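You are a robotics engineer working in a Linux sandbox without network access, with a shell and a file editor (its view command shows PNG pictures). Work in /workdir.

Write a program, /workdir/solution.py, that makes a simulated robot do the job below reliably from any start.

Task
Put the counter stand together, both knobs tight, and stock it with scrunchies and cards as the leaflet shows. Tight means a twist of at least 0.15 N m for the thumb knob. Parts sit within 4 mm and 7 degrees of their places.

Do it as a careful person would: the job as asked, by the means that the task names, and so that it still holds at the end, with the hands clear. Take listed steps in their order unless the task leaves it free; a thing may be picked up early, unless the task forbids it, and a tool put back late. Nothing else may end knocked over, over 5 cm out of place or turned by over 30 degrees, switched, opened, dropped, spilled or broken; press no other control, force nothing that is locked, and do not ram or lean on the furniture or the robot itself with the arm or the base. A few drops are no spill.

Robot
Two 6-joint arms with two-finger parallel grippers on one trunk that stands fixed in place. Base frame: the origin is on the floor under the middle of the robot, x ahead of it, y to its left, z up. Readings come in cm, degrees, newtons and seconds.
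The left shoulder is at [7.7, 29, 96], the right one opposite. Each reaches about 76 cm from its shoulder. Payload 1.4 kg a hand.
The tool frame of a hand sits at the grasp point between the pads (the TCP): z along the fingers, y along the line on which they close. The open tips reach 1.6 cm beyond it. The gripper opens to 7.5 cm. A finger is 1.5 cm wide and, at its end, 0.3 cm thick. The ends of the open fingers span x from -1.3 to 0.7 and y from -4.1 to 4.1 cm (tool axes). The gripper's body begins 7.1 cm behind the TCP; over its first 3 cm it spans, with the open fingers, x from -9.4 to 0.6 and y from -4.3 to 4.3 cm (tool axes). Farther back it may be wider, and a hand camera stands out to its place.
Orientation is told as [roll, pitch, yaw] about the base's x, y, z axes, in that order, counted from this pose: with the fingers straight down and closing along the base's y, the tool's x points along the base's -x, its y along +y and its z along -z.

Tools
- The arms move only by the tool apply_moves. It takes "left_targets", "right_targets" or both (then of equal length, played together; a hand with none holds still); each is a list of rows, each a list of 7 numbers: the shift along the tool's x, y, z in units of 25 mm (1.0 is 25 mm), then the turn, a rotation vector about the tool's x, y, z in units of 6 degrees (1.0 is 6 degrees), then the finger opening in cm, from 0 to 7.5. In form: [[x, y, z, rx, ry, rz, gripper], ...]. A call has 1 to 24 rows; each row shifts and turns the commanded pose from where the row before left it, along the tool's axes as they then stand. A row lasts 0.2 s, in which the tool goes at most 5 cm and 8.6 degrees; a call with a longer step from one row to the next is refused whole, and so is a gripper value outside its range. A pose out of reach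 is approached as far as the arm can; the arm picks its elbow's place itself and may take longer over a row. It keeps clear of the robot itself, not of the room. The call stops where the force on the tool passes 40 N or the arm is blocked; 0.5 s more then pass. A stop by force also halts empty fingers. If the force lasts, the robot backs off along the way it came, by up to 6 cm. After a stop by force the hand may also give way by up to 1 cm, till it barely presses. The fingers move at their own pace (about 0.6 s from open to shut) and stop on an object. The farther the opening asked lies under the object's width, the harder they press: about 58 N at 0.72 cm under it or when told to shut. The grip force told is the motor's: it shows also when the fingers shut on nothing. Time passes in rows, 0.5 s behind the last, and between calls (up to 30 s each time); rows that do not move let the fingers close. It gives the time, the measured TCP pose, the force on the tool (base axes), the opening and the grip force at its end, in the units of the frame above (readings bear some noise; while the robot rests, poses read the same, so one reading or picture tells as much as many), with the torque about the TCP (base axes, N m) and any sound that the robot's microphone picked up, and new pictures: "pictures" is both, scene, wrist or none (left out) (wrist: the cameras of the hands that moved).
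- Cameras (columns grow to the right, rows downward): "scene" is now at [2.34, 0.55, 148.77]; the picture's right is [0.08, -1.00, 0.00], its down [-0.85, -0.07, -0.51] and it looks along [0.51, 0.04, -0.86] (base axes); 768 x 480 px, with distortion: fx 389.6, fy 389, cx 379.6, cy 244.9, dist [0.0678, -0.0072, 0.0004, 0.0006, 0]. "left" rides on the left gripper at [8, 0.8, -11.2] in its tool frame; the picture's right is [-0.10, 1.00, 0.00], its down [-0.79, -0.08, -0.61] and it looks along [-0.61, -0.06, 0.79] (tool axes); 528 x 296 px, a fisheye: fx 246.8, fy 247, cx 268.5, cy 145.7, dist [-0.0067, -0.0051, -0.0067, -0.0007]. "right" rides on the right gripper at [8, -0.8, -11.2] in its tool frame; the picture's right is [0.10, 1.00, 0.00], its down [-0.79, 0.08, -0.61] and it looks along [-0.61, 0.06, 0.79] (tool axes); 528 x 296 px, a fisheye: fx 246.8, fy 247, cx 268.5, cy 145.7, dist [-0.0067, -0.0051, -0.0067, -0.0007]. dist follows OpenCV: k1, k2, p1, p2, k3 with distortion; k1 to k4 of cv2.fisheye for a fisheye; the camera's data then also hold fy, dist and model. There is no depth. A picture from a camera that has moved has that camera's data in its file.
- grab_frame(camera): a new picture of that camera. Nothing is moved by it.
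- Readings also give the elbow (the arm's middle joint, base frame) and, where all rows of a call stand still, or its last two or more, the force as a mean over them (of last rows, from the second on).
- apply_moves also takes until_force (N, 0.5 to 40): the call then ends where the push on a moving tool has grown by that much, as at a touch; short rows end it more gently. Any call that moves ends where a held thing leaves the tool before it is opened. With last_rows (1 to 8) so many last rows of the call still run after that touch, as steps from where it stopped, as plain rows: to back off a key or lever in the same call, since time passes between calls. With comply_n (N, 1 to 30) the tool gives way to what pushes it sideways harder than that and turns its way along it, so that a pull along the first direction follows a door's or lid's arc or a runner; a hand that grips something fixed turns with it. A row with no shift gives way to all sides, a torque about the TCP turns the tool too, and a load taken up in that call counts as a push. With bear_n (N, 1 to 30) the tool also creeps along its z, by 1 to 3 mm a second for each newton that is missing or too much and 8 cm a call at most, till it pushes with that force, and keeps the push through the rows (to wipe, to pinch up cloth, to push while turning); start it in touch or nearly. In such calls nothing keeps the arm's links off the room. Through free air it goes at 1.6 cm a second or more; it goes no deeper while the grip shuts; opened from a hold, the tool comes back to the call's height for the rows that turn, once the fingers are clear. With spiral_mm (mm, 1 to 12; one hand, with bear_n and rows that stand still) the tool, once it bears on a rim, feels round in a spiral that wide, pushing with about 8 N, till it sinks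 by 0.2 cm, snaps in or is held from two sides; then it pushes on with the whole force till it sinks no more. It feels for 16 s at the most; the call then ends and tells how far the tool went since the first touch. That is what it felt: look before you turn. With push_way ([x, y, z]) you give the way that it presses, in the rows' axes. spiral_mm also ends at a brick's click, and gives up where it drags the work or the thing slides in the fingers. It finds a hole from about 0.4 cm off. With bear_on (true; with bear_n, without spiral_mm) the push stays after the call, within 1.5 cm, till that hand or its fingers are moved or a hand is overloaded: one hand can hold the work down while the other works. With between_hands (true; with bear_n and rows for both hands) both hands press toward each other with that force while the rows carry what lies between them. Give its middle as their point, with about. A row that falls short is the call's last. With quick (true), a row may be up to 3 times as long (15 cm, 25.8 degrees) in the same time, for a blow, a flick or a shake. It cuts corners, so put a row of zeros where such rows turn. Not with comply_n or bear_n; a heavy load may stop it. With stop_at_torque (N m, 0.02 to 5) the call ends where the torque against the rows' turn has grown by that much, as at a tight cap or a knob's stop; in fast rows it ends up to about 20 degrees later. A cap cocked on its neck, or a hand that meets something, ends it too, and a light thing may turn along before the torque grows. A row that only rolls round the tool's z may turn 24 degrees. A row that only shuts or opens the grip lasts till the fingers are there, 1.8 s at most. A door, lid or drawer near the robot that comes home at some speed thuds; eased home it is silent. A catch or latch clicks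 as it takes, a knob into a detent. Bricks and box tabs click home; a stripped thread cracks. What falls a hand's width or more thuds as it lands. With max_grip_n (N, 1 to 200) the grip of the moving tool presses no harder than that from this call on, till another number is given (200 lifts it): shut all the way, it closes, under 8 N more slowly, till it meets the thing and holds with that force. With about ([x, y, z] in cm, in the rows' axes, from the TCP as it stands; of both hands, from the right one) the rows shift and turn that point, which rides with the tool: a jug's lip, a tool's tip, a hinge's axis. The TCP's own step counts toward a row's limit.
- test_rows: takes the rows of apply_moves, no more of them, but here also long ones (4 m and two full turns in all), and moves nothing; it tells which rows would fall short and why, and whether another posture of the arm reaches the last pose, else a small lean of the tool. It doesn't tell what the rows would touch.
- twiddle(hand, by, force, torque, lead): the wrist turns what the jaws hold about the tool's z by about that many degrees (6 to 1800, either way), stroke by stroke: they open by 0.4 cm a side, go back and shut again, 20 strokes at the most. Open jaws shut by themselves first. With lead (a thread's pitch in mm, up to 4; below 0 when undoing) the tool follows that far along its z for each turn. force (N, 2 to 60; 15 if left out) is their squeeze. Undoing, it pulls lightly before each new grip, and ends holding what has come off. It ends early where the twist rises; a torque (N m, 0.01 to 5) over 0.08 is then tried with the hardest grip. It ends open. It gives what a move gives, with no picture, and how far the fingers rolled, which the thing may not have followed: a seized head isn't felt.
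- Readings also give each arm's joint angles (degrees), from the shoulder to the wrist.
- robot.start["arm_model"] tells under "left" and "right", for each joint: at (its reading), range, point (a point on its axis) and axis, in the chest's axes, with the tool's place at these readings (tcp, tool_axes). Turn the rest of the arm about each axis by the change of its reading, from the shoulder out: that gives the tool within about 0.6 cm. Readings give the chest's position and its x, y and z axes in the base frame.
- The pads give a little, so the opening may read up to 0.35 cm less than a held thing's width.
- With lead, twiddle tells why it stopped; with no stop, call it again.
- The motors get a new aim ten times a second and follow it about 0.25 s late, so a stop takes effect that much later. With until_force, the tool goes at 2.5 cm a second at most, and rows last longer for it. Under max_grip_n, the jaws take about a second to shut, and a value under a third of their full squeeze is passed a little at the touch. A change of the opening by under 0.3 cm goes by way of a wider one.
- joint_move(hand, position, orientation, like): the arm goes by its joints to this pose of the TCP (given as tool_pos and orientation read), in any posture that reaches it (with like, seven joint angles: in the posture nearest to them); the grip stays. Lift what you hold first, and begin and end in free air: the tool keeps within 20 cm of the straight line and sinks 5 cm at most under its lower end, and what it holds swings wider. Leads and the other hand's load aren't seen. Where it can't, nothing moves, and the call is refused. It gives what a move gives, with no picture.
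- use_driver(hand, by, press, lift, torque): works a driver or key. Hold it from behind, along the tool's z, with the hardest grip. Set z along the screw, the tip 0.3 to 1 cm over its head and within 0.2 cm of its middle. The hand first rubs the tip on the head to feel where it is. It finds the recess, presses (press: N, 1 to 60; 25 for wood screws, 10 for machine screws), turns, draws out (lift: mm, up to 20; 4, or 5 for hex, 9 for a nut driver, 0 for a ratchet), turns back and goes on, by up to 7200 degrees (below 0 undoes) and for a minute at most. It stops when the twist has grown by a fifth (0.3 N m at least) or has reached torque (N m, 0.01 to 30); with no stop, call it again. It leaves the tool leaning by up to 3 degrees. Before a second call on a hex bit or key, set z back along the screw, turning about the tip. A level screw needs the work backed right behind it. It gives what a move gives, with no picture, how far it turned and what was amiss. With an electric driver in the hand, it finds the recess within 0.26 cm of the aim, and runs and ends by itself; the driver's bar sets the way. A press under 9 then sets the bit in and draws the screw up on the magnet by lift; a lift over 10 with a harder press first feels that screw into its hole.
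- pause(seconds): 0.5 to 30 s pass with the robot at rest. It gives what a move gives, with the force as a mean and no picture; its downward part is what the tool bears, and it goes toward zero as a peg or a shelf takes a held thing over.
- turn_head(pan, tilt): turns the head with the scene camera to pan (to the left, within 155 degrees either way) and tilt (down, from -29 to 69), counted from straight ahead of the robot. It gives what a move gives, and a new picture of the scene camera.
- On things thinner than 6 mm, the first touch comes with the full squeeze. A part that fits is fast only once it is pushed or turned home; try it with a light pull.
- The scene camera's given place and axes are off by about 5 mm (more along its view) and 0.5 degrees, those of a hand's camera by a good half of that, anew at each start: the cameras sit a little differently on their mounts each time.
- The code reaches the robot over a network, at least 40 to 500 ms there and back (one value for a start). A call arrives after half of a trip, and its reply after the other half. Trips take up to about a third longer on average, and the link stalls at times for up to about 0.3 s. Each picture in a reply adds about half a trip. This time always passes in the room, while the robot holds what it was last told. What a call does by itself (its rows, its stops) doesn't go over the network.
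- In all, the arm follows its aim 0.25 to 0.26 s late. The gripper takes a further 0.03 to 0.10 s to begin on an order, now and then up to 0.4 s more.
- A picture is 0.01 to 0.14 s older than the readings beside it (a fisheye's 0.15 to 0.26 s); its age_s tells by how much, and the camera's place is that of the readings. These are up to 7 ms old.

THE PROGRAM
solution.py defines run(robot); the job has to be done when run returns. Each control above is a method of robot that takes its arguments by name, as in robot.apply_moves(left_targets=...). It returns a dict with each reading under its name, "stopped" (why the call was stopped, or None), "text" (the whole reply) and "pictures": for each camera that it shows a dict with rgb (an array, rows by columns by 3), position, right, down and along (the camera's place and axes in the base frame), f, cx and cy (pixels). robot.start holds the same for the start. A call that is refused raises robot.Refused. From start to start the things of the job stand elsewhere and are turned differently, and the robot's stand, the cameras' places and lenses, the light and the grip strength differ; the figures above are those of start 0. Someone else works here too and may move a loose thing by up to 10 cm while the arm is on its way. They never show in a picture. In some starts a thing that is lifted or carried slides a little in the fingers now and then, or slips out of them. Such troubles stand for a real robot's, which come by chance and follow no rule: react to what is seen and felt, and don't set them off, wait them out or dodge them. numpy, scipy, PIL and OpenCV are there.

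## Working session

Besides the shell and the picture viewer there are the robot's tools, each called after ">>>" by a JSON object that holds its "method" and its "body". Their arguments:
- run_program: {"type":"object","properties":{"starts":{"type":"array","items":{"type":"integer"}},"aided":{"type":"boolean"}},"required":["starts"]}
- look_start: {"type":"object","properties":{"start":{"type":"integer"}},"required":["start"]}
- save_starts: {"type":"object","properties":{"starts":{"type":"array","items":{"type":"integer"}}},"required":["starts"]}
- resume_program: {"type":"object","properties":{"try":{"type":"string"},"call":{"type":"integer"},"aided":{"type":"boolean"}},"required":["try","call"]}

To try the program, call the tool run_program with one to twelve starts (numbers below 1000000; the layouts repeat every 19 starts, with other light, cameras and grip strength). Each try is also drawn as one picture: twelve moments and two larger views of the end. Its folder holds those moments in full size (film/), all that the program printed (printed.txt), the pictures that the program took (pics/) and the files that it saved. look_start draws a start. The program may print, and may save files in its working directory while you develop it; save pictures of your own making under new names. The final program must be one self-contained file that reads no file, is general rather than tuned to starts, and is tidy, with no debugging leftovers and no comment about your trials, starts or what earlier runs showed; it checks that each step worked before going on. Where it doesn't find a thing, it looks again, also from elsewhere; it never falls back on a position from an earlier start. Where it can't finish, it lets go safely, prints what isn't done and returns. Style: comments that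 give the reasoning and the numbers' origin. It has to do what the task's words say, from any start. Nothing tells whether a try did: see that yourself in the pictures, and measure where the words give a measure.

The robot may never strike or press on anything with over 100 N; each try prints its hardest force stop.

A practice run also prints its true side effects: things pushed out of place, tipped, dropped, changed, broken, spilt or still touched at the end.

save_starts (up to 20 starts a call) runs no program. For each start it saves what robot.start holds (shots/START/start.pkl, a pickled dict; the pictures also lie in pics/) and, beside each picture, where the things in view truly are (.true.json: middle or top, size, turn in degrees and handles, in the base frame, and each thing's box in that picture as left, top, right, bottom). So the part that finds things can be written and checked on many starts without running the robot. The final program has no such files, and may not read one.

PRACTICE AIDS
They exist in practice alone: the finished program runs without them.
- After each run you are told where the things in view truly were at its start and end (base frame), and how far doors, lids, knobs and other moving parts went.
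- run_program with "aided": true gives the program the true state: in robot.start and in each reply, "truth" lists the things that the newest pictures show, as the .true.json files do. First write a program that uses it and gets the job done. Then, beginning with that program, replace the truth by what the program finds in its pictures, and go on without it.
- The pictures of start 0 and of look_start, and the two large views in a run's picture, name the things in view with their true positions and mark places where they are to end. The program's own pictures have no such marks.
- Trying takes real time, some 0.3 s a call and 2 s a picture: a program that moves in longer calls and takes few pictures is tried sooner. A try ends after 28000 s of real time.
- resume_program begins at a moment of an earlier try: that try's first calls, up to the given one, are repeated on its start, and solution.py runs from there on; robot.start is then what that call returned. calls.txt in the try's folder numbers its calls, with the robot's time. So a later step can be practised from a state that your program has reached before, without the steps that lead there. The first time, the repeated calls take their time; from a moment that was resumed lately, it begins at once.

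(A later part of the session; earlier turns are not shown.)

>>> {"method": "run_program", "body": {"starts": [298,121,216,205,281,206,217,203,276,284,204,236], "aided": true}}

```text
start 298: the program ran to its end; ended at 1801 s after 988 calls; force stops 0; side effects: none; picture: runs/060_start298/film.png
truly, at the start (base frame, cm): stand plinth middle [56.9, 2.8, 75.3], turned -92.0 degrees; stand upright middle [30.5, 21.2, 74.8], turned 100.0 degrees; scrunchie post middle [45.6, 24.4, 78.4], turned -59.0 degrees; stand upright middle [39.0, 22.3, 74.8], turned 95.0 degrees; scrunchie post middle [47.5, 15.3, 78.4], turned -110.0 degrees; hook rail middle [31.6, -4.8, 75.3], turned -71.0 degrees; header card middle [52.7, -30.1, 77.6], turned -95.0 degrees; hang card middle [43.7, -33.6, 78.8], turned -95.0 degrees; hang card middle [37.8, -24.7, 78.8], turned -95.0 degrees; hang card middle [37.1, -33.0, 78.8], turned -95.0 degrees; hang card middle [44.4, -25.2, 78.8], turned -95.0 degrees; stand scrunchie middle [50.4, 39.3, 74.7], turned -82.0 degrees; stand scrunchie middle [40.9, 40.1, 74.7], turned -173.0 degrees; stand scrunchie middle [67.8, 29.8, 74.7], turned 26.0 degrees; stand scrunchie middle [39.7, 52.0, 74.7], turned -35.0 degrees; stand scrunchie middle [51.1, 48.6, 74.7], turned -78.0 degrees
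truly, at the end (base frame, cm): stand plinth middle [40.0, 3.9, 75.3], turned -90.0 degrees; stand upright middle [42.8, 15.4, 83.4], turned -3.0 degrees; scrunchie post middle [38.2, 21.5, 79.2], turned -81.0 degrees; stand upright middle [42.7, -7.6, 83.4], turned -3.0 degrees; scrunchie post middle [38.1, -13.7, 79.2], turned -136.0 degrees; hook rail middle [40.1, 4.0, 90.9], turned -90.0 degrees; header card middle [42.8, 3.9, 94.2], turned -90.0 degrees; hang card middle [38.5, 11.8, 87.9], turned -90.0 degrees; hang card middle [38.5, 6.6, 87.9], turned -91.0 degrees; hang card middle [38.5, 1.4, 87.9], turned -90.0 degrees; hang card middle [38.6, -3.8, 87.9], turned -90.0 degrees; stand scrunchie middle [38.2, 21.6, 77.3], turned -142.0 degrees; stand scrunchie middle [38.2, 21.4, 78.7], turned 129.0 degrees; stand scrunchie middle [38.1, -13.5, 80.1], turned -2.0 degrees; stand scrunchie middle [38.3, -13.7, 77.3], turned -98.0 degrees; stand scrunchie middle [38.0, -13.8, 78.7], turned -138.0 degrees
The left pink knob is tight at 0.36 N m.
The right pink knob is tight at 0.26 N m.
The stand is built and stocked.

start 121: the program ran to its end; ended at 1979 s after 981 calls; force stops 0; side effects: none; picture: runs/060_start121/film.png
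truly, at the start (base frame, cm): stand plinth middle [64.0, -0.6, 75.3], turned -83.0 degrees; stand upright middle [37.7, 11.5, 74.8], turned 95.0 degrees; scrunchie post middle [53.1, 4.8, 78.4], turned -126.0 degrees; stand upright middle [42.5, 13.7, 74.8], turned 93.0 degrees; scrunchie post middle [48.5, 10.4, 78.4], turned -111.0 degrees; hook rail middle [45.1, -10.1, 75.3], turned -91.0 degrees; header card middle [65.6, -33.4, 77.6], turned -91.0 degrees; hang card middle [56.9, -37.4, 78.8], turned -91.0 degrees; hang card middle [50.4, -28.9, 78.8], turned -91.0 degrees; hang card middle [50.3, -37.3, 78.8], turned -91.0 degrees; hang card middle [57.0, -29.0, 78.8], turned -91.0 degrees; stand scrunchie middle [45.7, 37.8, 74.7], turned -81.0 degrees; stand scrunchie middle [40.3, 28.7, 74.7], turned 80.0 degrees; stand scrunchie middle [67.6, 37.2, 74.7], turned 36.0 degrees; stand scrunchie middle [39.1, 46.9, 74.7], turned 151.0 degrees; stand scrunchie middle [54.0, 47.2, 74.7], turned 134.0 degrees
truly, at the end (base frame, cm): stand plinth middle [42.1, 1.6, 75.3], turned -86.0 degrees; stand upright middle [44.1, 13.3, 83.4], turned 1.0 degrees; scrunchie post middle [41.8, -16.1, 79.2], turned -137.0 degrees; stand upright middle [45.7, -9.7, 83.4], turned 1.0 degrees; scrunchie post middle [39.1, 19.0, 79.2], turned -95.0 degrees; hook rail middle [42.2, 1.7, 90.9], turned -86.0 degrees; header card middle [44.7, 1.9, 94.2], turned -86.0 degrees; hang card middle [40.2, 9.5, 87.9], turned -87.0 degrees; hang card middle [40.8, 4.2, 87.9], turned -86.0 degrees; hang card middle [41.0, -0.9, 87.9], turned -86.0 degrees; hang card middle [41.3, -6.1, 87.9], turned -86.0 degrees; stand scrunchie middle [39.0, 19.0, 77.3], turned -139.0 degrees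; stand scrunchie middle [39.2, 18.8, 78.7], turned 52.0 degrees; stand scrunchie middle [42.2, -16.3, 80.1], turned -96.0 degrees; stand scrunchie middle [41.9, -15.9, 77.3], turned 64.0 degrees; stand scrunchie middle [41.9, -15.8, 78.7], turned 42.0 degrees
The left pink knob is tight at 0.28 N m.
The right pink knob is tight at 0.29 N m.
The stand is built and stocked.

start 216: the program ran to its end; ended at 2344 s after 1081 calls; force stops 1, the hardest at 40 N; side effects: none; picture: runs/060_start216/film.png
truly, at the start (base frame, cm): stand plinth middle [64.0, -0.6, 75.3], turned -83.0 degrees; stand upright middle [37.7, 11.5, 74.8], turned 95.0 degrees; scrunchie post middle [53.1, 4.8, 78.4], turned -126.0 degrees; stand upright middle [42.5, 13.7, 74.8], turned 93.0 degrees; scrunchie post middle [48.5, 10.4, 78.4], turned -111.0 degrees; hook rail middle [45.1, -10.0, 75.3], turned -91.0 degrees; header card middle [65.6, -33.4, 77.6], turned -91.0 degrees; hang card middle [56.9, -37.4, 78.8], turned -91.0 degrees; hang card middle [50.4, -28.9, 78.8], turned -91.0 degrees; hang card middle [50.3, -37.3, 78.8], turned -91.0 degrees; hang card middle [57.0, -29.0, 78.8], turned -91.0 degrees; stand scrunchie middle [45.7, 37.8, 74.7], turned -81.0 degrees; stand scrunchie middle [40.3, 28.7, 74.7], turned 80.0 degrees; stand scrunchie middle [67.6, 37.2, 74.7], turned 36.0 degrees; stand scrunchie middle [39.1, 47.0, 74.7], turned 151.0 degrees; stand scrunchie middle [54.0, 47.2, 74.7], turned 134.0 degrees
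truly, at the end (base frame, cm): stand plinth middle [42.2, 2.8, 75.3], turned -83.0 degrees; stand upright middle [43.6, 14.5, 83.4], turned 4.0 degrees; scrunchie post middle [42.6, -14.8, 79.2], turned -135.0 degrees; stand upright middle [46.3, -8.3, 83.4], turned 4.0 degrees; scrunchie post middle [38.3, 20.0, 79.2], turned -92.0 degrees; hook rail middle [42.3, 2.7, 90.9], turned -83.0 degrees; header card middle [44.9, 3.0, 94.2], turned -83.0 degrees; hang card middle [39.9, 10.3, 87.9], turned -83.0 degrees; hang card middle [40.8, 5.2, 87.9], turned -83.0 degrees; hang card middle [41.2, 0.0, 87.9], turned -83.0 degrees; hang card middle [41.9, -5.2, 87.9], turned -83.0 degrees; stand scrunchie middle [38.2, 20.0, 77.3], turned -136.0 degrees; stand scrunchie middle [38.4, 19.9, 78.7], turned 53.0 degrees; stand scrunchie middle [43.0, -14.7, 80.1], turned -50.0 degrees; stand scrunchie middle [42.6, -14.5, 77.3], turned 75.0 degrees; stand scrunchie middle [42.6, -14.6, 78.7], turned 68.0 degrees
Setback: the white upright is not where it was.
The left pink knob is tight at 0.29 N m.
The right pink knob is tight at 0.30 N m.
The stand is built and stocked.

start 205: the program ran to its end; ended at 1795 s after 1081 calls; force stops 0; side effects: none; picture: runs/060_start205/film.png
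truly, at the start (base frame, cm): stand plinth middle [63.8, 13.0, 75.3], turned -88.0 degrees; stand upright middle [36.2, 21.4, 74.8], turned 98.0 degrees; scrunchie post middle [54.3, 25.7, 78.4], turned -59.0 degrees; stand upright middle [44.7, 23.3, 74.8], turned 89.0 degrees; scrunchie post middle [53.0, 9.4, 78.4], turned -87.0 degrees; hook rail middle [42.1, -2.5, 75.3], turned -88.0 degrees; header card middle [68.4, -31.7, 77.6], turned -114.0 degrees; hang card middle [58.8, -31.9, 78.8], turned -114.0 degrees; hang card middle [56.2, -21.5, 78.8], turned -114.0 degrees; hang card middle [52.7, -29.2, 78.8], turned -114.0 degrees; hang card middle [62.2, -24.3, 78.8], turned -114.0 degrees; stand scrunchie middle [55.3, 43.5, 74.7], turned -65.0 degrees; stand scrunchie middle [37.7, 35.6, 74.7], turned -25.0 degrees; stand scrunchie middle [67.9, 43.6, 74.7], turned 6.0 degrees; stand scrunchie middle [47.8, 52.9, 74.7], turned -53.0 degrees; stand scrunchie middle [74.6, 59.0, 74.7], turned 5.0 degrees
truly, at the end (base frame, cm): stand plinth middle [40.2, 2.6, 75.3], turned -89.0 degrees; stand upright middle [42.7, 14.2, 83.4], turned -1.0 degrees; scrunchie post middle [37.9, 20.2, 79.2], turned -80.0 degrees; stand upright middle [43.3, -8.8, 83.4], turned -1.0 degrees; scrunchie post middle [39.0, -14.8, 79.2], turned -83.0 degrees; hook rail middle [40.3, 2.6, 90.9], turned -88.0 degrees; header card middle [43.1, 2.7, 94.2], turned -88.0 degrees; hang card middle [38.6, 10.4, 87.9], turned -88.0 degrees; hang card middle [38.8, 5.2, 87.9], turned -88.0 degrees; hang card middle [39.0, 0.0, 87.9], turned -89.0 degrees; hang card middle [39.1, -5.3, 87.9], turned -89.0 degrees; stand scrunchie middle [38.0, 20.2, 77.3], turned -107.0 degrees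; stand scrunchie middle [38.0, 20.2, 78.7], turned -82.0 degrees; stand scrunchie middle [39.3, -14.5, 80.1], turned -56.0 degrees; stand scrunchie middle [38.7, -14.7, 77.3], turned -115.0 degrees; stand scrunchie middle [39.2, -14.9, 78.7], turned -57.0 degrees
Setback: the left arm does not reach.
The left pink knob is tight at 0.34 N m.
The right pink knob is tight at 0.28 N m.
The stand is built and stocked.

start 281: the program ran to its end; ended at 1827 s after 1046 calls; force stops 0; side effects: none; picture: runs/060_start281/film.png
truly, at the start (base frame, cm): stand plinth middle [63.8, 13.0, 75.3], turned -88.0 degrees; stand upright middle [36.2, 21.4, 74.8], turned 98.0 degrees; scrunchie post middle [54.3, 25.7, 78.4], turned -59.0 degrees; stand upright middle [44.7, 23.3, 74.8], turned 89.0 degrees; scrunchie post middle [53.0, 9.4, 78.4], turned -87.0 degrees; hook rail middle [42.1, -2.5, 75.3], turned -88.0 degrees; header card middle [68.4, -31.7, 77.6], turned -114.0 degrees; hang card middle [58.8, -31.9, 78.8], turned -114.0 degrees; hang card middle [56.2, -21.5, 78.8], turned -114.0 degrees; hang card middle [52.7, -29.2, 78.8], turned -114.0 degrees; hang card middle [62.2, -24.3, 78.8], turned -114.0 degrees; stand scrunchie middle [55.3, 43.5, 74.7], turned -65.0 degrees; stand scrunchie middle [37.7, 35.6, 74.7], turned -25.0 degrees; stand scrunchie middle [67.9, 43.6, 74.7], turned 6.0 degrees; stand scrunchie middle [47.8, 52.9, 74.7], turned -53.0 degrees; stand scrunchie middle [74.6, 59.0, 74.7], turned 5.0 degrees
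truly, at the end (base frame, cm): stand plinth middle [40.3, 6.2, 75.3], turned -90.0 degrees; stand upright middle [43.1, 17.8, 83.4], turned -3.0 degrees; scrunchie post middle [38.5, 23.8, 79.2], turned -76.0 degrees; stand upright middle [43.1, -5.3, 83.4], turned -3.0 degrees; scrunchie post middle [38.6, -11.2, 79.2], turned -77.0 degrees; hook rail middle [40.4, 6.2, 90.9], turned -90.0 degrees; header card middle [43.1, 6.2, 94.2], turned -90.0 degrees; hang card middle [38.8, 14.0, 87.9], turned -90.0 degrees; hang card middle [38.9, 8.7, 87.9], turned -90.0 degrees; hang card middle [38.9, 3.6, 87.9], turned -90.0 degrees; hang card middle [39.0, -1.6, 87.9], turned -90.0 degrees; stand scrunchie middle [38.6, 23.8, 77.3], turned -109.0 degrees; stand scrunchie middle [38.5, 23.7, 78.7], turned -84.0 degrees; stand scrunchie middle [38.6, 23.6, 80.1], turned -23.0 degrees; stand scrunchie middle [38.5, -11.3, 77.3], turned -113.0 degrees; stand scrunchie middle [38.8, -11.3, 78.7], turned -65.0 degrees
The left pink knob is tight at 0.30 N m.
The right pink knob is tight at 0.29 N m.
The stand is built and stocked.

start 206: the program ran to its end; ended at 2180 s after 1135 calls; force stops 0; side effects: red hang card on the floor; picture: runs/060_start206/film.png
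truly, at the start (base frame, cm): stand plinth middle [64.5, -5.6, 75.3], turned -92.0 degrees; stand upright middle [33.5, 4.1, 74.8], turned 97.0 degrees; scrunchie post middle [54.3, 7.3, 78.4], turned -97.0 degrees; stand upright middle [44.6, 9.4, 74.8], turned 97.0 degrees; scrunchie post middle [49.6, -3.2, 78.4], turned -61.0 degrees; hook rail middle [41.9, -19.6, 75.3], turned -87.0 degrees; header card middle [69.6, -43.2, 77.6], turned -105.0 degrees; hang card middle [60.2, -45.1, 78.8], turned -105.0 degrees; hang card middle [56.0, -35.3, 78.8], turned -105.0 degrees; hang card middle [53.8, -43.4, 78.8], turned -105.0 degrees; hang card middle [62.3, -37.0, 78.8], turned -105.0 degrees; stand scrunchie middle [58.6, 30.4, 74.7], turned 115.0 degrees; stand scrunchie middle [45.9, 28.5, 74.7], turned 168.0 degrees; stand scrunchie middle [73.4, 25.6, 74.7], turned -55.0 degrees; stand scrunchie middle [68.9, 41.0, 74.7], turned -155.0 degrees; stand scrunchie middle [44.0, 40.6, 74.7], turned 54.0 degrees
truly, at the end (base frame, cm): stand plinth middle [40.2, 1.2, 75.3], turned -92.0 degrees; stand upright middle [43.5, 12.6, 83.4], turned -5.0 degrees; scrunchie post middle [39.3, 18.8, 79.2], turned -92.0 degrees; stand upright middle [42.5, -10.4, 83.4], turned -5.0 degrees; scrunchie post middle [37.7, -16.3, 79.2], turned -80.0 degrees; hook rail middle [40.4, 1.3, 90.9], turned -92.0 degrees; header card middle [42.9, 1.1, 94.2], turned -92.0 degrees; hang card middle [10.5, -50.9, 0.4], turned -59.0 degrees; hang card middle [38.9, 3.9, 87.9], turned -93.0 degrees; hang card middle [38.8, -1.3, 87.9], turned -92.0 degrees; hang card middle [38.6, -6.4, 87.9], turned -92.0 degrees; stand scrunchie middle [39.3, 18.7, 77.3], turned 84.0 degrees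; stand scrunchie middle [39.6, 18.5, 78.7], turned 144.0 degrees; stand scrunchie middle [37.7, -16.2, 80.1], turned -81.0 degrees; stand scrunchie middle [38.0, -16.4, 77.3], turned 154.0 degrees; stand scrunchie middle [37.8, -16.4, 78.7], turned 4.0 degrees
Setback: the pink scrunchie is not where it was.
The left pink knob is tight at 0.29 N m.
The right pink knob is tight at 0.30 N m.
Setback: the right arm stopped on its way: None.
Setback: the red card is not on its hook.
Setback: no part found for the red card.
Setback: the red card does not lie as expected.
Setback: no part found for the red card.
Setback: no part found for the red card.
Not done: red card.

start 217: the program ran to its end; ended at 1870 s after 984 calls; force stops 1, the hardest at 40 N; side effects: none; picture: runs/060_start217/film.png
truly, at the start (base frame, cm): stand plinth middle [51.8, -1.0, 75.3], turned -84.0 degrees; stand upright middle [23.3, 12.6, 74.8], turned 91.0 degrees; scrunchie post middle [39.6, 16.7, 78.4], turned -109.0 degrees; stand upright middle [32.9, 13.8, 74.8], turned 96.0 degrees; scrunchie post middle [41.6, 10.0, 78.4], turned -92.0 degrees; hook rail middle [33.3, -10.0, 75.3], turned -90.0 degrees; header card middle [49.6, -36.9, 77.6], turned -103.0 degrees; hang card middle [40.3, -39.1, 78.8], turned -103.0 degrees; hang card middle [35.7, -29.4, 78.8], turned -103.0 degrees; hang card middle [33.8, -37.6, 78.8], turned -103.0 degrees; hang card middle [42.1, -30.9, 78.8], turned -103.0 degrees; stand scrunchie middle [50.5, 44.7, 74.7], turned -4.0 degrees; stand scrunchie middle [29.6, 28.0, 74.7], turned 32.0 degrees; stand scrunchie middle [62.7, 29.0, 74.7], turned 112.0 degrees; stand scrunchie middle [36.1, 47.6, 74.7], turned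 64.0 degrees; stand scrunchie middle [67.5, 39.9, 74.7], turned -25.0 degrees
truly, at the end (base frame, cm): stand plinth middle [39.8, 1.9, 75.3], turned -86.0 degrees; stand upright middle [41.9, 13.5, 83.4], turned 1.0 degrees; scrunchie post middle [36.9, 19.3, 79.2], turned -104.0 degrees; stand upright middle [43.3, -9.4, 83.4], turned -89.0 degrees; scrunchie post middle [39.1, -15.8, 79.2], turned -119.0 degrees; hook rail middle [40.0, 1.9, 90.9], turned -86.0 degrees; header card middle [42.8, 2.0, 94.2], turned -86.0 degrees; hang card middle [38.0, 9.7, 87.9], turned -87.0 degrees; hang card middle [38.3, 4.5, 87.9], turned -86.0 degrees; hang card middle [38.7, -0.7, 87.9], turned -86.0 degrees; hang card middle [39.2, -5.9, 87.9], turned -86.0 degrees; stand scrunchie middle [36.9, 19.3, 77.3], turned -60.0 degrees; stand scrunchie middle [37.0, 19.2, 78.7], turned 22.0 degrees; stand scrunchie middle [39.2, -15.7, 80.1], turned 84.0 degrees; stand scrunchie middle [39.2, -15.9, 77.3], turned 8.0 degrees; stand scrunchie middle [39.3, -15.8, 78.7], turned -65.0 degrees
Setback: the white upright slipped out.
The left pink knob is tight at 0.32 N m.
The right pink knob is tight at 0.28 N m.
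The stand is built and stocked.

start 203: the program ran to its end; ended at 1696 s after 965 calls; force stops 0; side effects: none; picture: runs/060_start203/film.png
truly, at the start (base frame, cm): stand plinth middle [56.9, 2.8, 75.3], turned -92.0 degrees; stand upright middle [30.5, 21.2, 74.8], turned 100.0 degrees; scrunchie post middle [45.6, 24.4, 78.4], turned -59.0 degrees; stand upright middle [39.0, 22.3, 74.8], turned 95.0 degrees; scrunchie post middle [47.5, 15.3, 78.4], turned -110.0 degrees; hook rail middle [31.6, -4.8, 75.3], turned -71.0 degrees; header card middle [52.7, -30.1, 77.6], turned -95.0 degrees; hang card middle [43.7, -33.6, 78.8], turned -95.0 degrees; hang card middle [37.8, -24.7, 78.8], turned -95.0 degrees; hang card middle [37.1, -33.0, 78.8], turned -95.0 degrees; hang card middle [44.4, -25.2, 78.8], turned -95.0 degrees; stand scrunchie middle [50.4, 39.3, 74.7], turned -82.0 degrees; stand scrunchie middle [40.9, 40.1, 74.7], turned -173.0 degrees; stand scrunchie middle [67.8, 29.8, 74.7], turned 26.0 degrees; stand scrunchie middle [39.7, 52.0, 74.7], turned -35.0 degrees; stand scrunchie middle [51.1, 48.6, 74.7], turned -78.0 degrees
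truly, at the end (base frame, cm): stand plinth middle [39.8, 3.5, 75.3], turned -91.0 degrees; stand upright middle [42.8, 14.9, 83.4], turned -4.0 degrees; scrunchie post middle [38.4, 21.1, 79.2], turned -83.0 degrees; stand upright middle [42.3, -8.1, 83.4], turned -4.0 degrees; scrunchie post middle [37.6, -14.1, 79.2], turned -135.0 degrees; hook rail middle [39.9, 3.5, 90.9], turned -91.0 degrees; header card middle [42.6, 3.4, 94.2], turned -91.0 degrees; hang card middle [38.5, 11.4, 87.9], turned -91.0 degrees; hang card middle [38.4, 6.2, 87.9], turned -91.0 degrees; hang card middle [38.4, 1.0, 87.9], turned -92.0 degrees; hang card middle [38.2, -4.2, 87.9], turned -91.0 degrees; stand scrunchie middle [38.3, 21.2, 77.3], turned -127.0 degrees; stand scrunchie middle [38.4, 20.9, 78.7], turned 128.0 degrees; stand scrunchie middle [37.6, -14.1, 80.1], turned -3.0 degrees; stand scrunchie middle [37.6, -14.2, 77.3], turned -96.0 degrees; stand scrunchie middle [37.7, -14.0, 78.7], turned -139.0 degrees
The left pink knob is tight at 0.30 N m.
The right pink knob is tight at 0.38 N m.
The stand is built and stocked.

start 276: the program ran to its end; ended at 316 s after 142 calls; force stops 0; side effects: none; picture: runs/060_start276/film.png
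truly, at the start (base frame, cm): stand plinth middle [56.3, 2.5, 75.3], turned 85.0 degrees; stand upright middle [31.4, 11.3, 74.8], turned 80.0 degrees; scrunchie post middle [44.1, 21.8, 78.4], turned -100.0 degrees; stand upright middle [39.5, 19.4, 74.8], turned 92.0 degrees; scrunchie post middle [44.1, 14.1, 78.4], turned -119.0 degrees; hook rail middle [41.5, -5.0, 75.3], turned -88.0 degrees; header card middle [53.3, -30.7, 77.6], turned -96.0 degrees; hang card middle [44.2, -34.0, 78.8], turned -96.0 degrees; hang card middle [38.5, -25.0, 78.8], turned -96.0 degrees; hang card middle [37.7, -33.4, 78.8], turned -96.0 degrees; hang card middle [45.1, -25.7, 78.8], turned -96.0 degrees; stand scrunchie middle [67.6, 51.6, 74.7], turned -139.0 degrees; stand scrunchie middle [38.9, 36.6, 74.7], turned 44.0 degrees; stand scrunchie middle [31.2, 51.7, 74.7], turned -85.0 degrees; stand scrunchie middle [54.3, 53.3, 74.7], turned -89.0 degrees; stand scrunchie middle [69.6, 34.1, 74.7], turned -76.0 degrees
truly, at the end (base frame, cm): stand plinth middle [54.7, 2.7, 75.3], turned 85.0 degrees; stand upright middle [51.0, -8.5, 83.4], turned -4.0 degrees; scrunchie post middle [58.0, 20.1, 79.2], turned -90.0 degrees; stand upright middle [38.9, 19.0, 74.8], turned -107.0 degrees; scrunchie post middle [55.1, -15.0, 79.2], turned -152.0 degrees; hook rail middle [41.5, -5.0, 75.3], turned -88.0 degrees; header card middle [53.3, -30.7, 77.6], turned -96.0 degrees; hang card middle [44.2, -34.0, 78.8], turned -96.0 degrees; hang card middle [38.5, -25.0, 78.8], turned -96.0 degrees; hang card middle [37.7, -33.4, 78.8], turned -96.0 degrees; hang card middle [45.1, -25.7, 78.8], turned -96.0 degrees; stand scrunchie middle [67.6, 51.6, 74.7], turned -139.0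 degrees; stand scrunchie middle [38.9, 36.6, 74.7], turned 44.0 degrees; stand scrunchie middle [31.2, 51.7, 74.7], turned -85.0 degrees; stand scrunchie middle [54.3, 53.3, 74.7], turned -89.0 degrees; stand scrunchie middle [69.6, 34.1, 74.7], turned -76.0 degrees
Setback: the white upright slipped out.
Setback: no way to move the white upright.
Setback: no way to move the white upright.
Setback: no way to move the white upright.
Setback: no way to move the white upright.
Not done: right white upright, left purple scrunchie, right teal scrunchie, left pink scrunchie, right yellow scrunchie, left white scrunchie, right white scrunchie, rail, left pink knob, right pink knob, header, orange card, green card, red card, blue card.

start 284: the program ran to its end; ended at 1920 s after 1011 calls; force stops 0; side effects: none; picture: runs/060_start284/film.png
truly, at the start (base frame, cm): stand plinth middle [59.7, -0.5, 75.3], turned -89.0 degrees; stand upright middle [29.0, 10.9, 74.8], turned 78.0 degrees; scrunchie post middle [48.2, 4.2, 78.4], turned -86.0 degrees; stand upright middle [37.4, 14.8, 74.8], turned 80.0 degrees; scrunchie post middle [48.3, 8.4, 78.4], turned -86.0 degrees; hook rail middle [38.3, -10.0, 75.3], turned -90.0 degrees; header card middle [56.6, -35.6, 77.6], turned -88.0 degrees; hang card middle [48.1, -40.2, 78.8], turned -88.0 degrees; hang card middle [41.2, -32.1, 78.8], turned -88.0 degrees; hang card middle [41.5, -40.5, 78.8], turned -88.0 degrees; hang card middle [47.8, -31.8, 78.8], turned -88.0 degrees; stand scrunchie middle [37.2, 42.2, 74.7], turned 72.0 degrees; stand scrunchie middle [75.7, 35.2, 74.7], turned 23.0 degrees; stand scrunchie middle [73.0, 25.0, 74.7], turned 152.0 degrees; stand scrunchie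 middle [33.7, 29.9, 74.7], turned 168.0 degrees; stand scrunchie middle [63.0, 36.5, 74.7], turned -173.0 degrees
truly, at the end (base frame, cm): stand plinth middle [40.8, 1.9, 75.3], turned -90.0 degrees; stand upright middle [43.6, 13.4, 83.4], turned -3.0 degrees; scrunchie post middle [39.1, -15.7, 79.2], turned -104.0 degrees; stand upright middle [43.7, -9.6, 83.4], turned -3.0 degrees; scrunchie post middle [39.0, 19.5, 79.2], turned -71.0 degrees; hook rail middle [41.0, 1.8, 90.9], turned -90.0 degrees; header card middle [43.7, 1.8, 94.2], turned -90.0 degrees; hang card middle [39.4, 9.7, 87.9], turned -89.0 degrees; hang card middle [39.5, 4.5, 87.9], turned -89.0 degrees; hang card middle [39.6, -0.8, 87.9], turned -90.0 degrees; hang card middle [39.6, -6.0, 87.9], turned -90.0 degrees; stand scrunchie middle [39.0, 19.5, 77.3], turned 12.0 degrees; stand scrunchie middle [39.0, 19.4, 78.7], turned -6.0 degrees; stand scrunchie middle [38.9, -15.6, 80.1], turned 123.0 degrees; stand scrunchie middle [39.2, -15.8, 77.3], turned 139.0 degrees; stand scrunchie middle [39.2, -15.7, 78.7], turned 156.0 degrees
Setback: the white rail is not where it was.
The left pink knob is tight at 0.31 N m.
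The right pink knob is tight at 0.27 N m.
The stand is built and stocked.

start 204: the program ran to its end; ended at 1927 s after 983 calls; force stops 0; side effects: none; picture: runs/060_start204/film.png
truly, at the start (base frame, cm): stand plinth middle [58.1, 4.4, 75.3], turned -98.0 degrees; stand upright middle [30.5, 19.5, 74.8], turned 83.0 degrees; scrunchie post middle [42.4, 20.8, 78.4], turned -96.0 degrees; stand upright middle [38.2, 19.1, 74.8], turned 95.0 degrees; scrunchie post middle [45.0, 14.5, 78.4], turned -66.0 degrees; hook rail middle [36.1, -5.2, 75.3], turned 105.0 degrees; header card middle [62.3, -28.5, 77.6], turned -88.0 degrees; hang card middle [53.8, -33.0, 78.8], turned -88.0 degrees; hang card middle [46.9, -24.8, 78.8], turned -88.0 degrees; hang card middle [47.2, -33.2, 78.8], turned -88.0 degrees; hang card middle [53.5, -24.6, 78.8], turned -88.0 degrees; stand scrunchie middle [47.2, 33.8, 74.7], turned -174.0 degrees; stand scrunchie middle [52.1, 54.6, 74.7], turned -50.0 degrees; stand scrunchie middle [62.6, 49.0, 74.7], turned -114.0 degrees; stand scrunchie middle [35.7, 40.0, 74.7], turned 53.0 degrees; stand scrunchie middle [48.0, 42.9, 74.7], turned -13.0 degrees
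truly, at the end (base frame, cm): stand plinth middle [40.6, 3.0, 75.3], turned -94.0 degrees; stand upright middle [44.2, 14.3, 83.4], turned -6.0 degrees; scrunchie post middle [40.0, 20.7, 79.2], turned -94.0 degrees; stand upright middle [42.7, -8.7, 83.4], turned -6.0 degrees; scrunchie post middle [37.7, -14.4, 79.2], turned -75.0 degrees; hook rail middle [40.7, 2.9, 90.9], turned -93.0 degrees; header card middle [43.4, 2.7, 94.2], turned -93.0 degrees; hang card middle [39.9, 10.8, 87.9], turned -94.0 degrees; hang card middle [39.4, 5.6, 87.9], turned -93.0 degrees; hang card middle [39.0, 0.4, 87.9], turned -93.0 degrees; hang card middle [38.7, -4.9, 87.9], turned -93.0 degrees; stand scrunchie middle [39.8, 20.7, 77.3], turned 151.0 degrees; stand scrunchie middle [39.8, 20.6, 78.7], turned -98.0 degrees; stand scrunchie middle [37.7, -14.4, 80.1], turned -164.0 degrees; stand scrunchie middle [37.6, -14.6, 77.3], turned 4.0 degrees; stand scrunchie middle [37.8, -14.5, 78.7], turned -62.0 degrees
The left pink knob is tight at 0.27 N m.
The right pink knob is tight at 0.27 N m.
The stand is built and stocked.

start 236: the program ran to its end; ended at 1796 s after 951 calls; force stops 0; side effects: none; picture: runs/060_start236/film.png
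truly, at the start (base frame, cm): stand plinth middle [51.8, -1.0, 75.3], turned -84.0 degrees; stand upright middle [23.3, 12.6, 74.8], turned 91.0 degrees; scrunchie post middle [39.6, 16.7, 78.4], turned -109.0 degrees; stand upright middle [32.9, 13.8, 74.8], turned 96.0 degrees; scrunchie post middle [41.6, 10.0, 78.4], turned -92.0 degrees; hook rail middle [33.3, -10.0, 75.3], turned -90.0 degrees; header card middle [49.6, -36.9, 77.6], turned -103.0 degrees; hang card middle [40.3, -39.1, 78.8], turned -103.0 degrees; hang card middle [35.7, -29.4, 78.8], turned -103.0 degrees; hang card middle [33.8, -37.6, 78.8], turned -103.0 degrees; hang card middle [42.1, -30.9, 78.8], turned -103.0 degrees; stand scrunchie middle [50.5, 44.7, 74.7], turned -4.0 degrees; stand scrunchie middle [29.6, 28.0, 74.7], turned 32.0 degrees; stand scrunchie middle [62.7, 29.0, 74.7], turned 112.0 degrees; stand scrunchie middle [36.1, 47.6, 74.7], turned 64.0 degrees; stand scrunchie middle [67.5, 39.9, 74.7], turned -25.0 degrees
truly, at the end (base frame, cm): stand plinth middle [39.9, 2.1, 75.3], turned -87.0 degrees; stand upright middle [42.0, 13.7, 83.4], turned 1.0 degrees; scrunchie post middle [37.1, 19.6, 79.2], turned -105.0 degrees; stand upright middle [43.4, -9.2, 83.4], turned 1.0 degrees; scrunchie post middle [39.2, -15.6, 79.2], turned -124.0 degrees; hook rail middle [40.0, 2.1, 90.9], turned -86.0 degrees; header card middle [42.7, 2.2, 94.2], turned -87.0 degrees; hang card middle [38.1, 9.8, 87.9], turned -86.0 degrees; hang card middle [38.5, 4.6, 87.9], turned -86.0 degrees; hang card middle [38.7, -0.6, 87.9], turned -86.0 degrees; hang card middle [39.1, -5.8, 87.9], turned -86.0 degrees; stand scrunchie middle [37.2, 19.6, 77.3], turned -45.0 degrees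; stand scrunchie middle [37.3, 19.3, 78.7], turned 22.0 degrees; stand scrunchie middle [39.5, -15.5, 80.1], turned 83.0 degrees; stand scrunchie middle [39.3, -15.4, 77.3], turned 8.0 degrees; stand scrunchie middle [39.4, -15.4, 78.7], turned -65.0 degrees
The left pink knob is tight at 0.30 N m.
The right pink knob is tight at 0.28 N m.
The stand is built and stocked.
```

```bash
cd /workdir/dev; ls; wc -l p[0-9]*.py; grep -n "TROUBLE" -B8 /workdir/runs/060_start206/debug.txt | cut -c1-220 | head -80
```

```text
D
E
a_.py
ba.py
ba1.0.pkl
ba2.2.pkl
ba4.pkl
build.py
cache
cal13.pkl
calls.py
cand.py
e1.py
e10.py
e11.py
e12.py
e13.py
e14.py
e15.py
e2.py
e3.py
e4.py
e5.py
e6.py
e7.py
e8.py
e9.py
ed.py
ends.py
final_051.py.txt
fr.py
heads.py
knobs.py
lab.py
layouts.pkl
lint.py
old_parts.py
p10_geom.py
p20_vision.py
p30_parts.py
p40_world.py
p50_arm.py
p60_rig.py
p70_hands.py
p80_job.py
probe_base.py
replay.py
rings.py
s1.py
s2.py
sheet.py
show.py
sim.py
smoke.py
t_121.py
t_129.py
t_cal.py
t_cal2.py
t_cal3.py
t_cardlook.py
t_cards.py
t_cast.py
t_dev.py
t_ends.py
t_ext.py
t_green.py
t_held.py
t_jump.py
t_l2.py
t_lying.py
t_marg.py
t_marg2.py
t_moved.py
t_new.py
t_patch.py
t_peck.py
t_peck2.py
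t_present.py
t_rail.py
t_settle.py
t_shots.py
t_slid.py
t_st.py
t_stray.py
t_stray2.py
t_stroke.py
t_survey.py
t_tip.py
tail_dev.py
    89 p10_geom.py
   378 p20_vision.py
    85 p30_parts.py
   288 p40_world.py
   433 p50_arm.py
   233 p60_rig.py
   238 p70_hands.py
   743 p80_job.py
  2487 total
24-[246 492s] ring [-0.15  0.05  7.64 -0.08  0.58  0.18] 5.7
25-[247 498s] down [-0.2  -0.2   0.18 -0.2   0.06 -0.07] 5.7
26-[250 501s] left [-0.01 -0.05  0.05 -0.65 -0.42 -0.  ]
27-[250 501s] CHECKPOINT right teal scrunchie
28-[266 535s] ring [-0.03  0.01  7.84 -0.15  0.75 -0.01] 5.66
29-[267 541s] down [-0.22  0.03  0.33 -0.19  0.14  0.37] 5.66
30-[270 544s] left [ 0.06  0.06  0.08  0.23 -0.   -0.  ]
31-[270 544s] CHECKPOINT left pink scrunchie
32:[275 552s] TROUBLE the pink scrunchie is not where it was
--
128-[925 1737s] card [-3.7   0.25  0.43  0.13  0.26  0.09]
129-[928 1742s] card [-1.29 -0.    0.38 -0.12 -0.01  0.19]
130-[933 1748s] hangs [-1.13 -0.04 -0.03 -0.91 -0.9   0.17] [([37.7, -1.2, 87.9], [83.7, 92.2], -92.0)]
131-[940 1767s] hangs [-0.08 -0.04 -0.02 -0.76 -0.46 -0.75] [([38.8, -1.3, 87.9], [83.7, 92.2], -93.0)]
132-[940 1767s] CHECKPOINT orange card
133-[943 1770s] hangs [-0.1  -0.08 -0.02 -1.6  -1.   -0.12] [([38.9, 3.9, 87.9], [83.6, 92.2], -92.0)]
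134-[943 1770s] CHECKPOINT red card
135-[956 1806s]   > apply_moves right hand out of reach, approached as far as the arm can: row 6 (row 6: the arm is stretched; short by 1.7 cm and 4.0 degrees)
136:[956 1806s] TROUBLE the right arm stopped on its way: None
137-[960 1815s] CHECKPOINT orange card
138-[961 1822s]   > apply_moves heard: thud
139-[962 1822s] hangs [-0.12 -0.08  0.02 -1.57 -0.83 -1.31] [([38.9, 3.9, 87.9], [83.6, 92.2], -92.0)]
140-[962 1822s] CHECKPOINT red card
141-[964 1826s] card [-4.68  0.12  0.36  0.24  0.22  0.25]
142-[966 1828s] card [-3.67  0.24  0.7   0.18 -0.1   0.18]
143-[970 1835s] card [-1.32 -0.01  0.39  0.13  0.09  0.33]
144:[975 1842s] TROUBLE the red card is not on its hook
--
150-[1019 1933s] card [-1.17  0.17  0.42 -0.23 -0.26  0.53]
151-[1024 1939s] hangs [-1.12 -0.21  0.06 -4.4  -0.32  0.47] [([37.6, -6.4, 87.9], [83.5, 92.3], -92.0)]
152-[1032 1960s] hangs [-0.28 -0.25  0.02 -5.4   0.02 -0.72] [([38.4, -6.4, 87.9], [83.5, 92.4], -92.0)]
153-[1039 1976s] hangs [-0.26 -0.11  0.03 -5.21  0.2  -0.89] [([38.5, -6.4, 87.9], [83.5, 92.4], -92.0)]
154-[1046 1994s] hangs [-0.12 -0.13  0.02 -5.87 -0.06 -0.49] [([38.6, -6.4, 87.9], [83.5, 92.4], -92.0)]
155-[1046 1994s] CHECKPOINT green card
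156-[1049 1997s] hangs [-0.05 -0.05  0.03 -0.87 -0.23 -0.6 ] [([38.8, -1.3, 87.9], [83.7, 92.2], -92.0)]
157-[1049 1997s] CHECKPOINT red card
158:[1049 1997s] TROUBLE no part found for the red card
159:[1063 2028s] TROUBLE the red card does not lie as expected
160-[1084 2069s] CHECKPOINT orange card
161-[1086 2074s] hangs [-0.16 -0.09  0.04 -1.8   0.05 -1.73] [([38.9, 3.9, 87.9], [83.6, 92.3], -93.0)]
162-[1086 2074s] CHECKPOINT red card
163:[1086 2074s] TROUBLE no part found for the red card
164-[1106 2116s] CHECKPOINT orange card
165-[1109 2122s] hangs [-0.16 -0.09  0.04 -1.81 -0.05 -1.18] [([38.9, 3.9, 87.9], [83.6, 92.3], -93.0)]
166-[1109 2122s] CHECKPOINT red card
167:[1109 2122s] TROUBLE no part found for the red card
```

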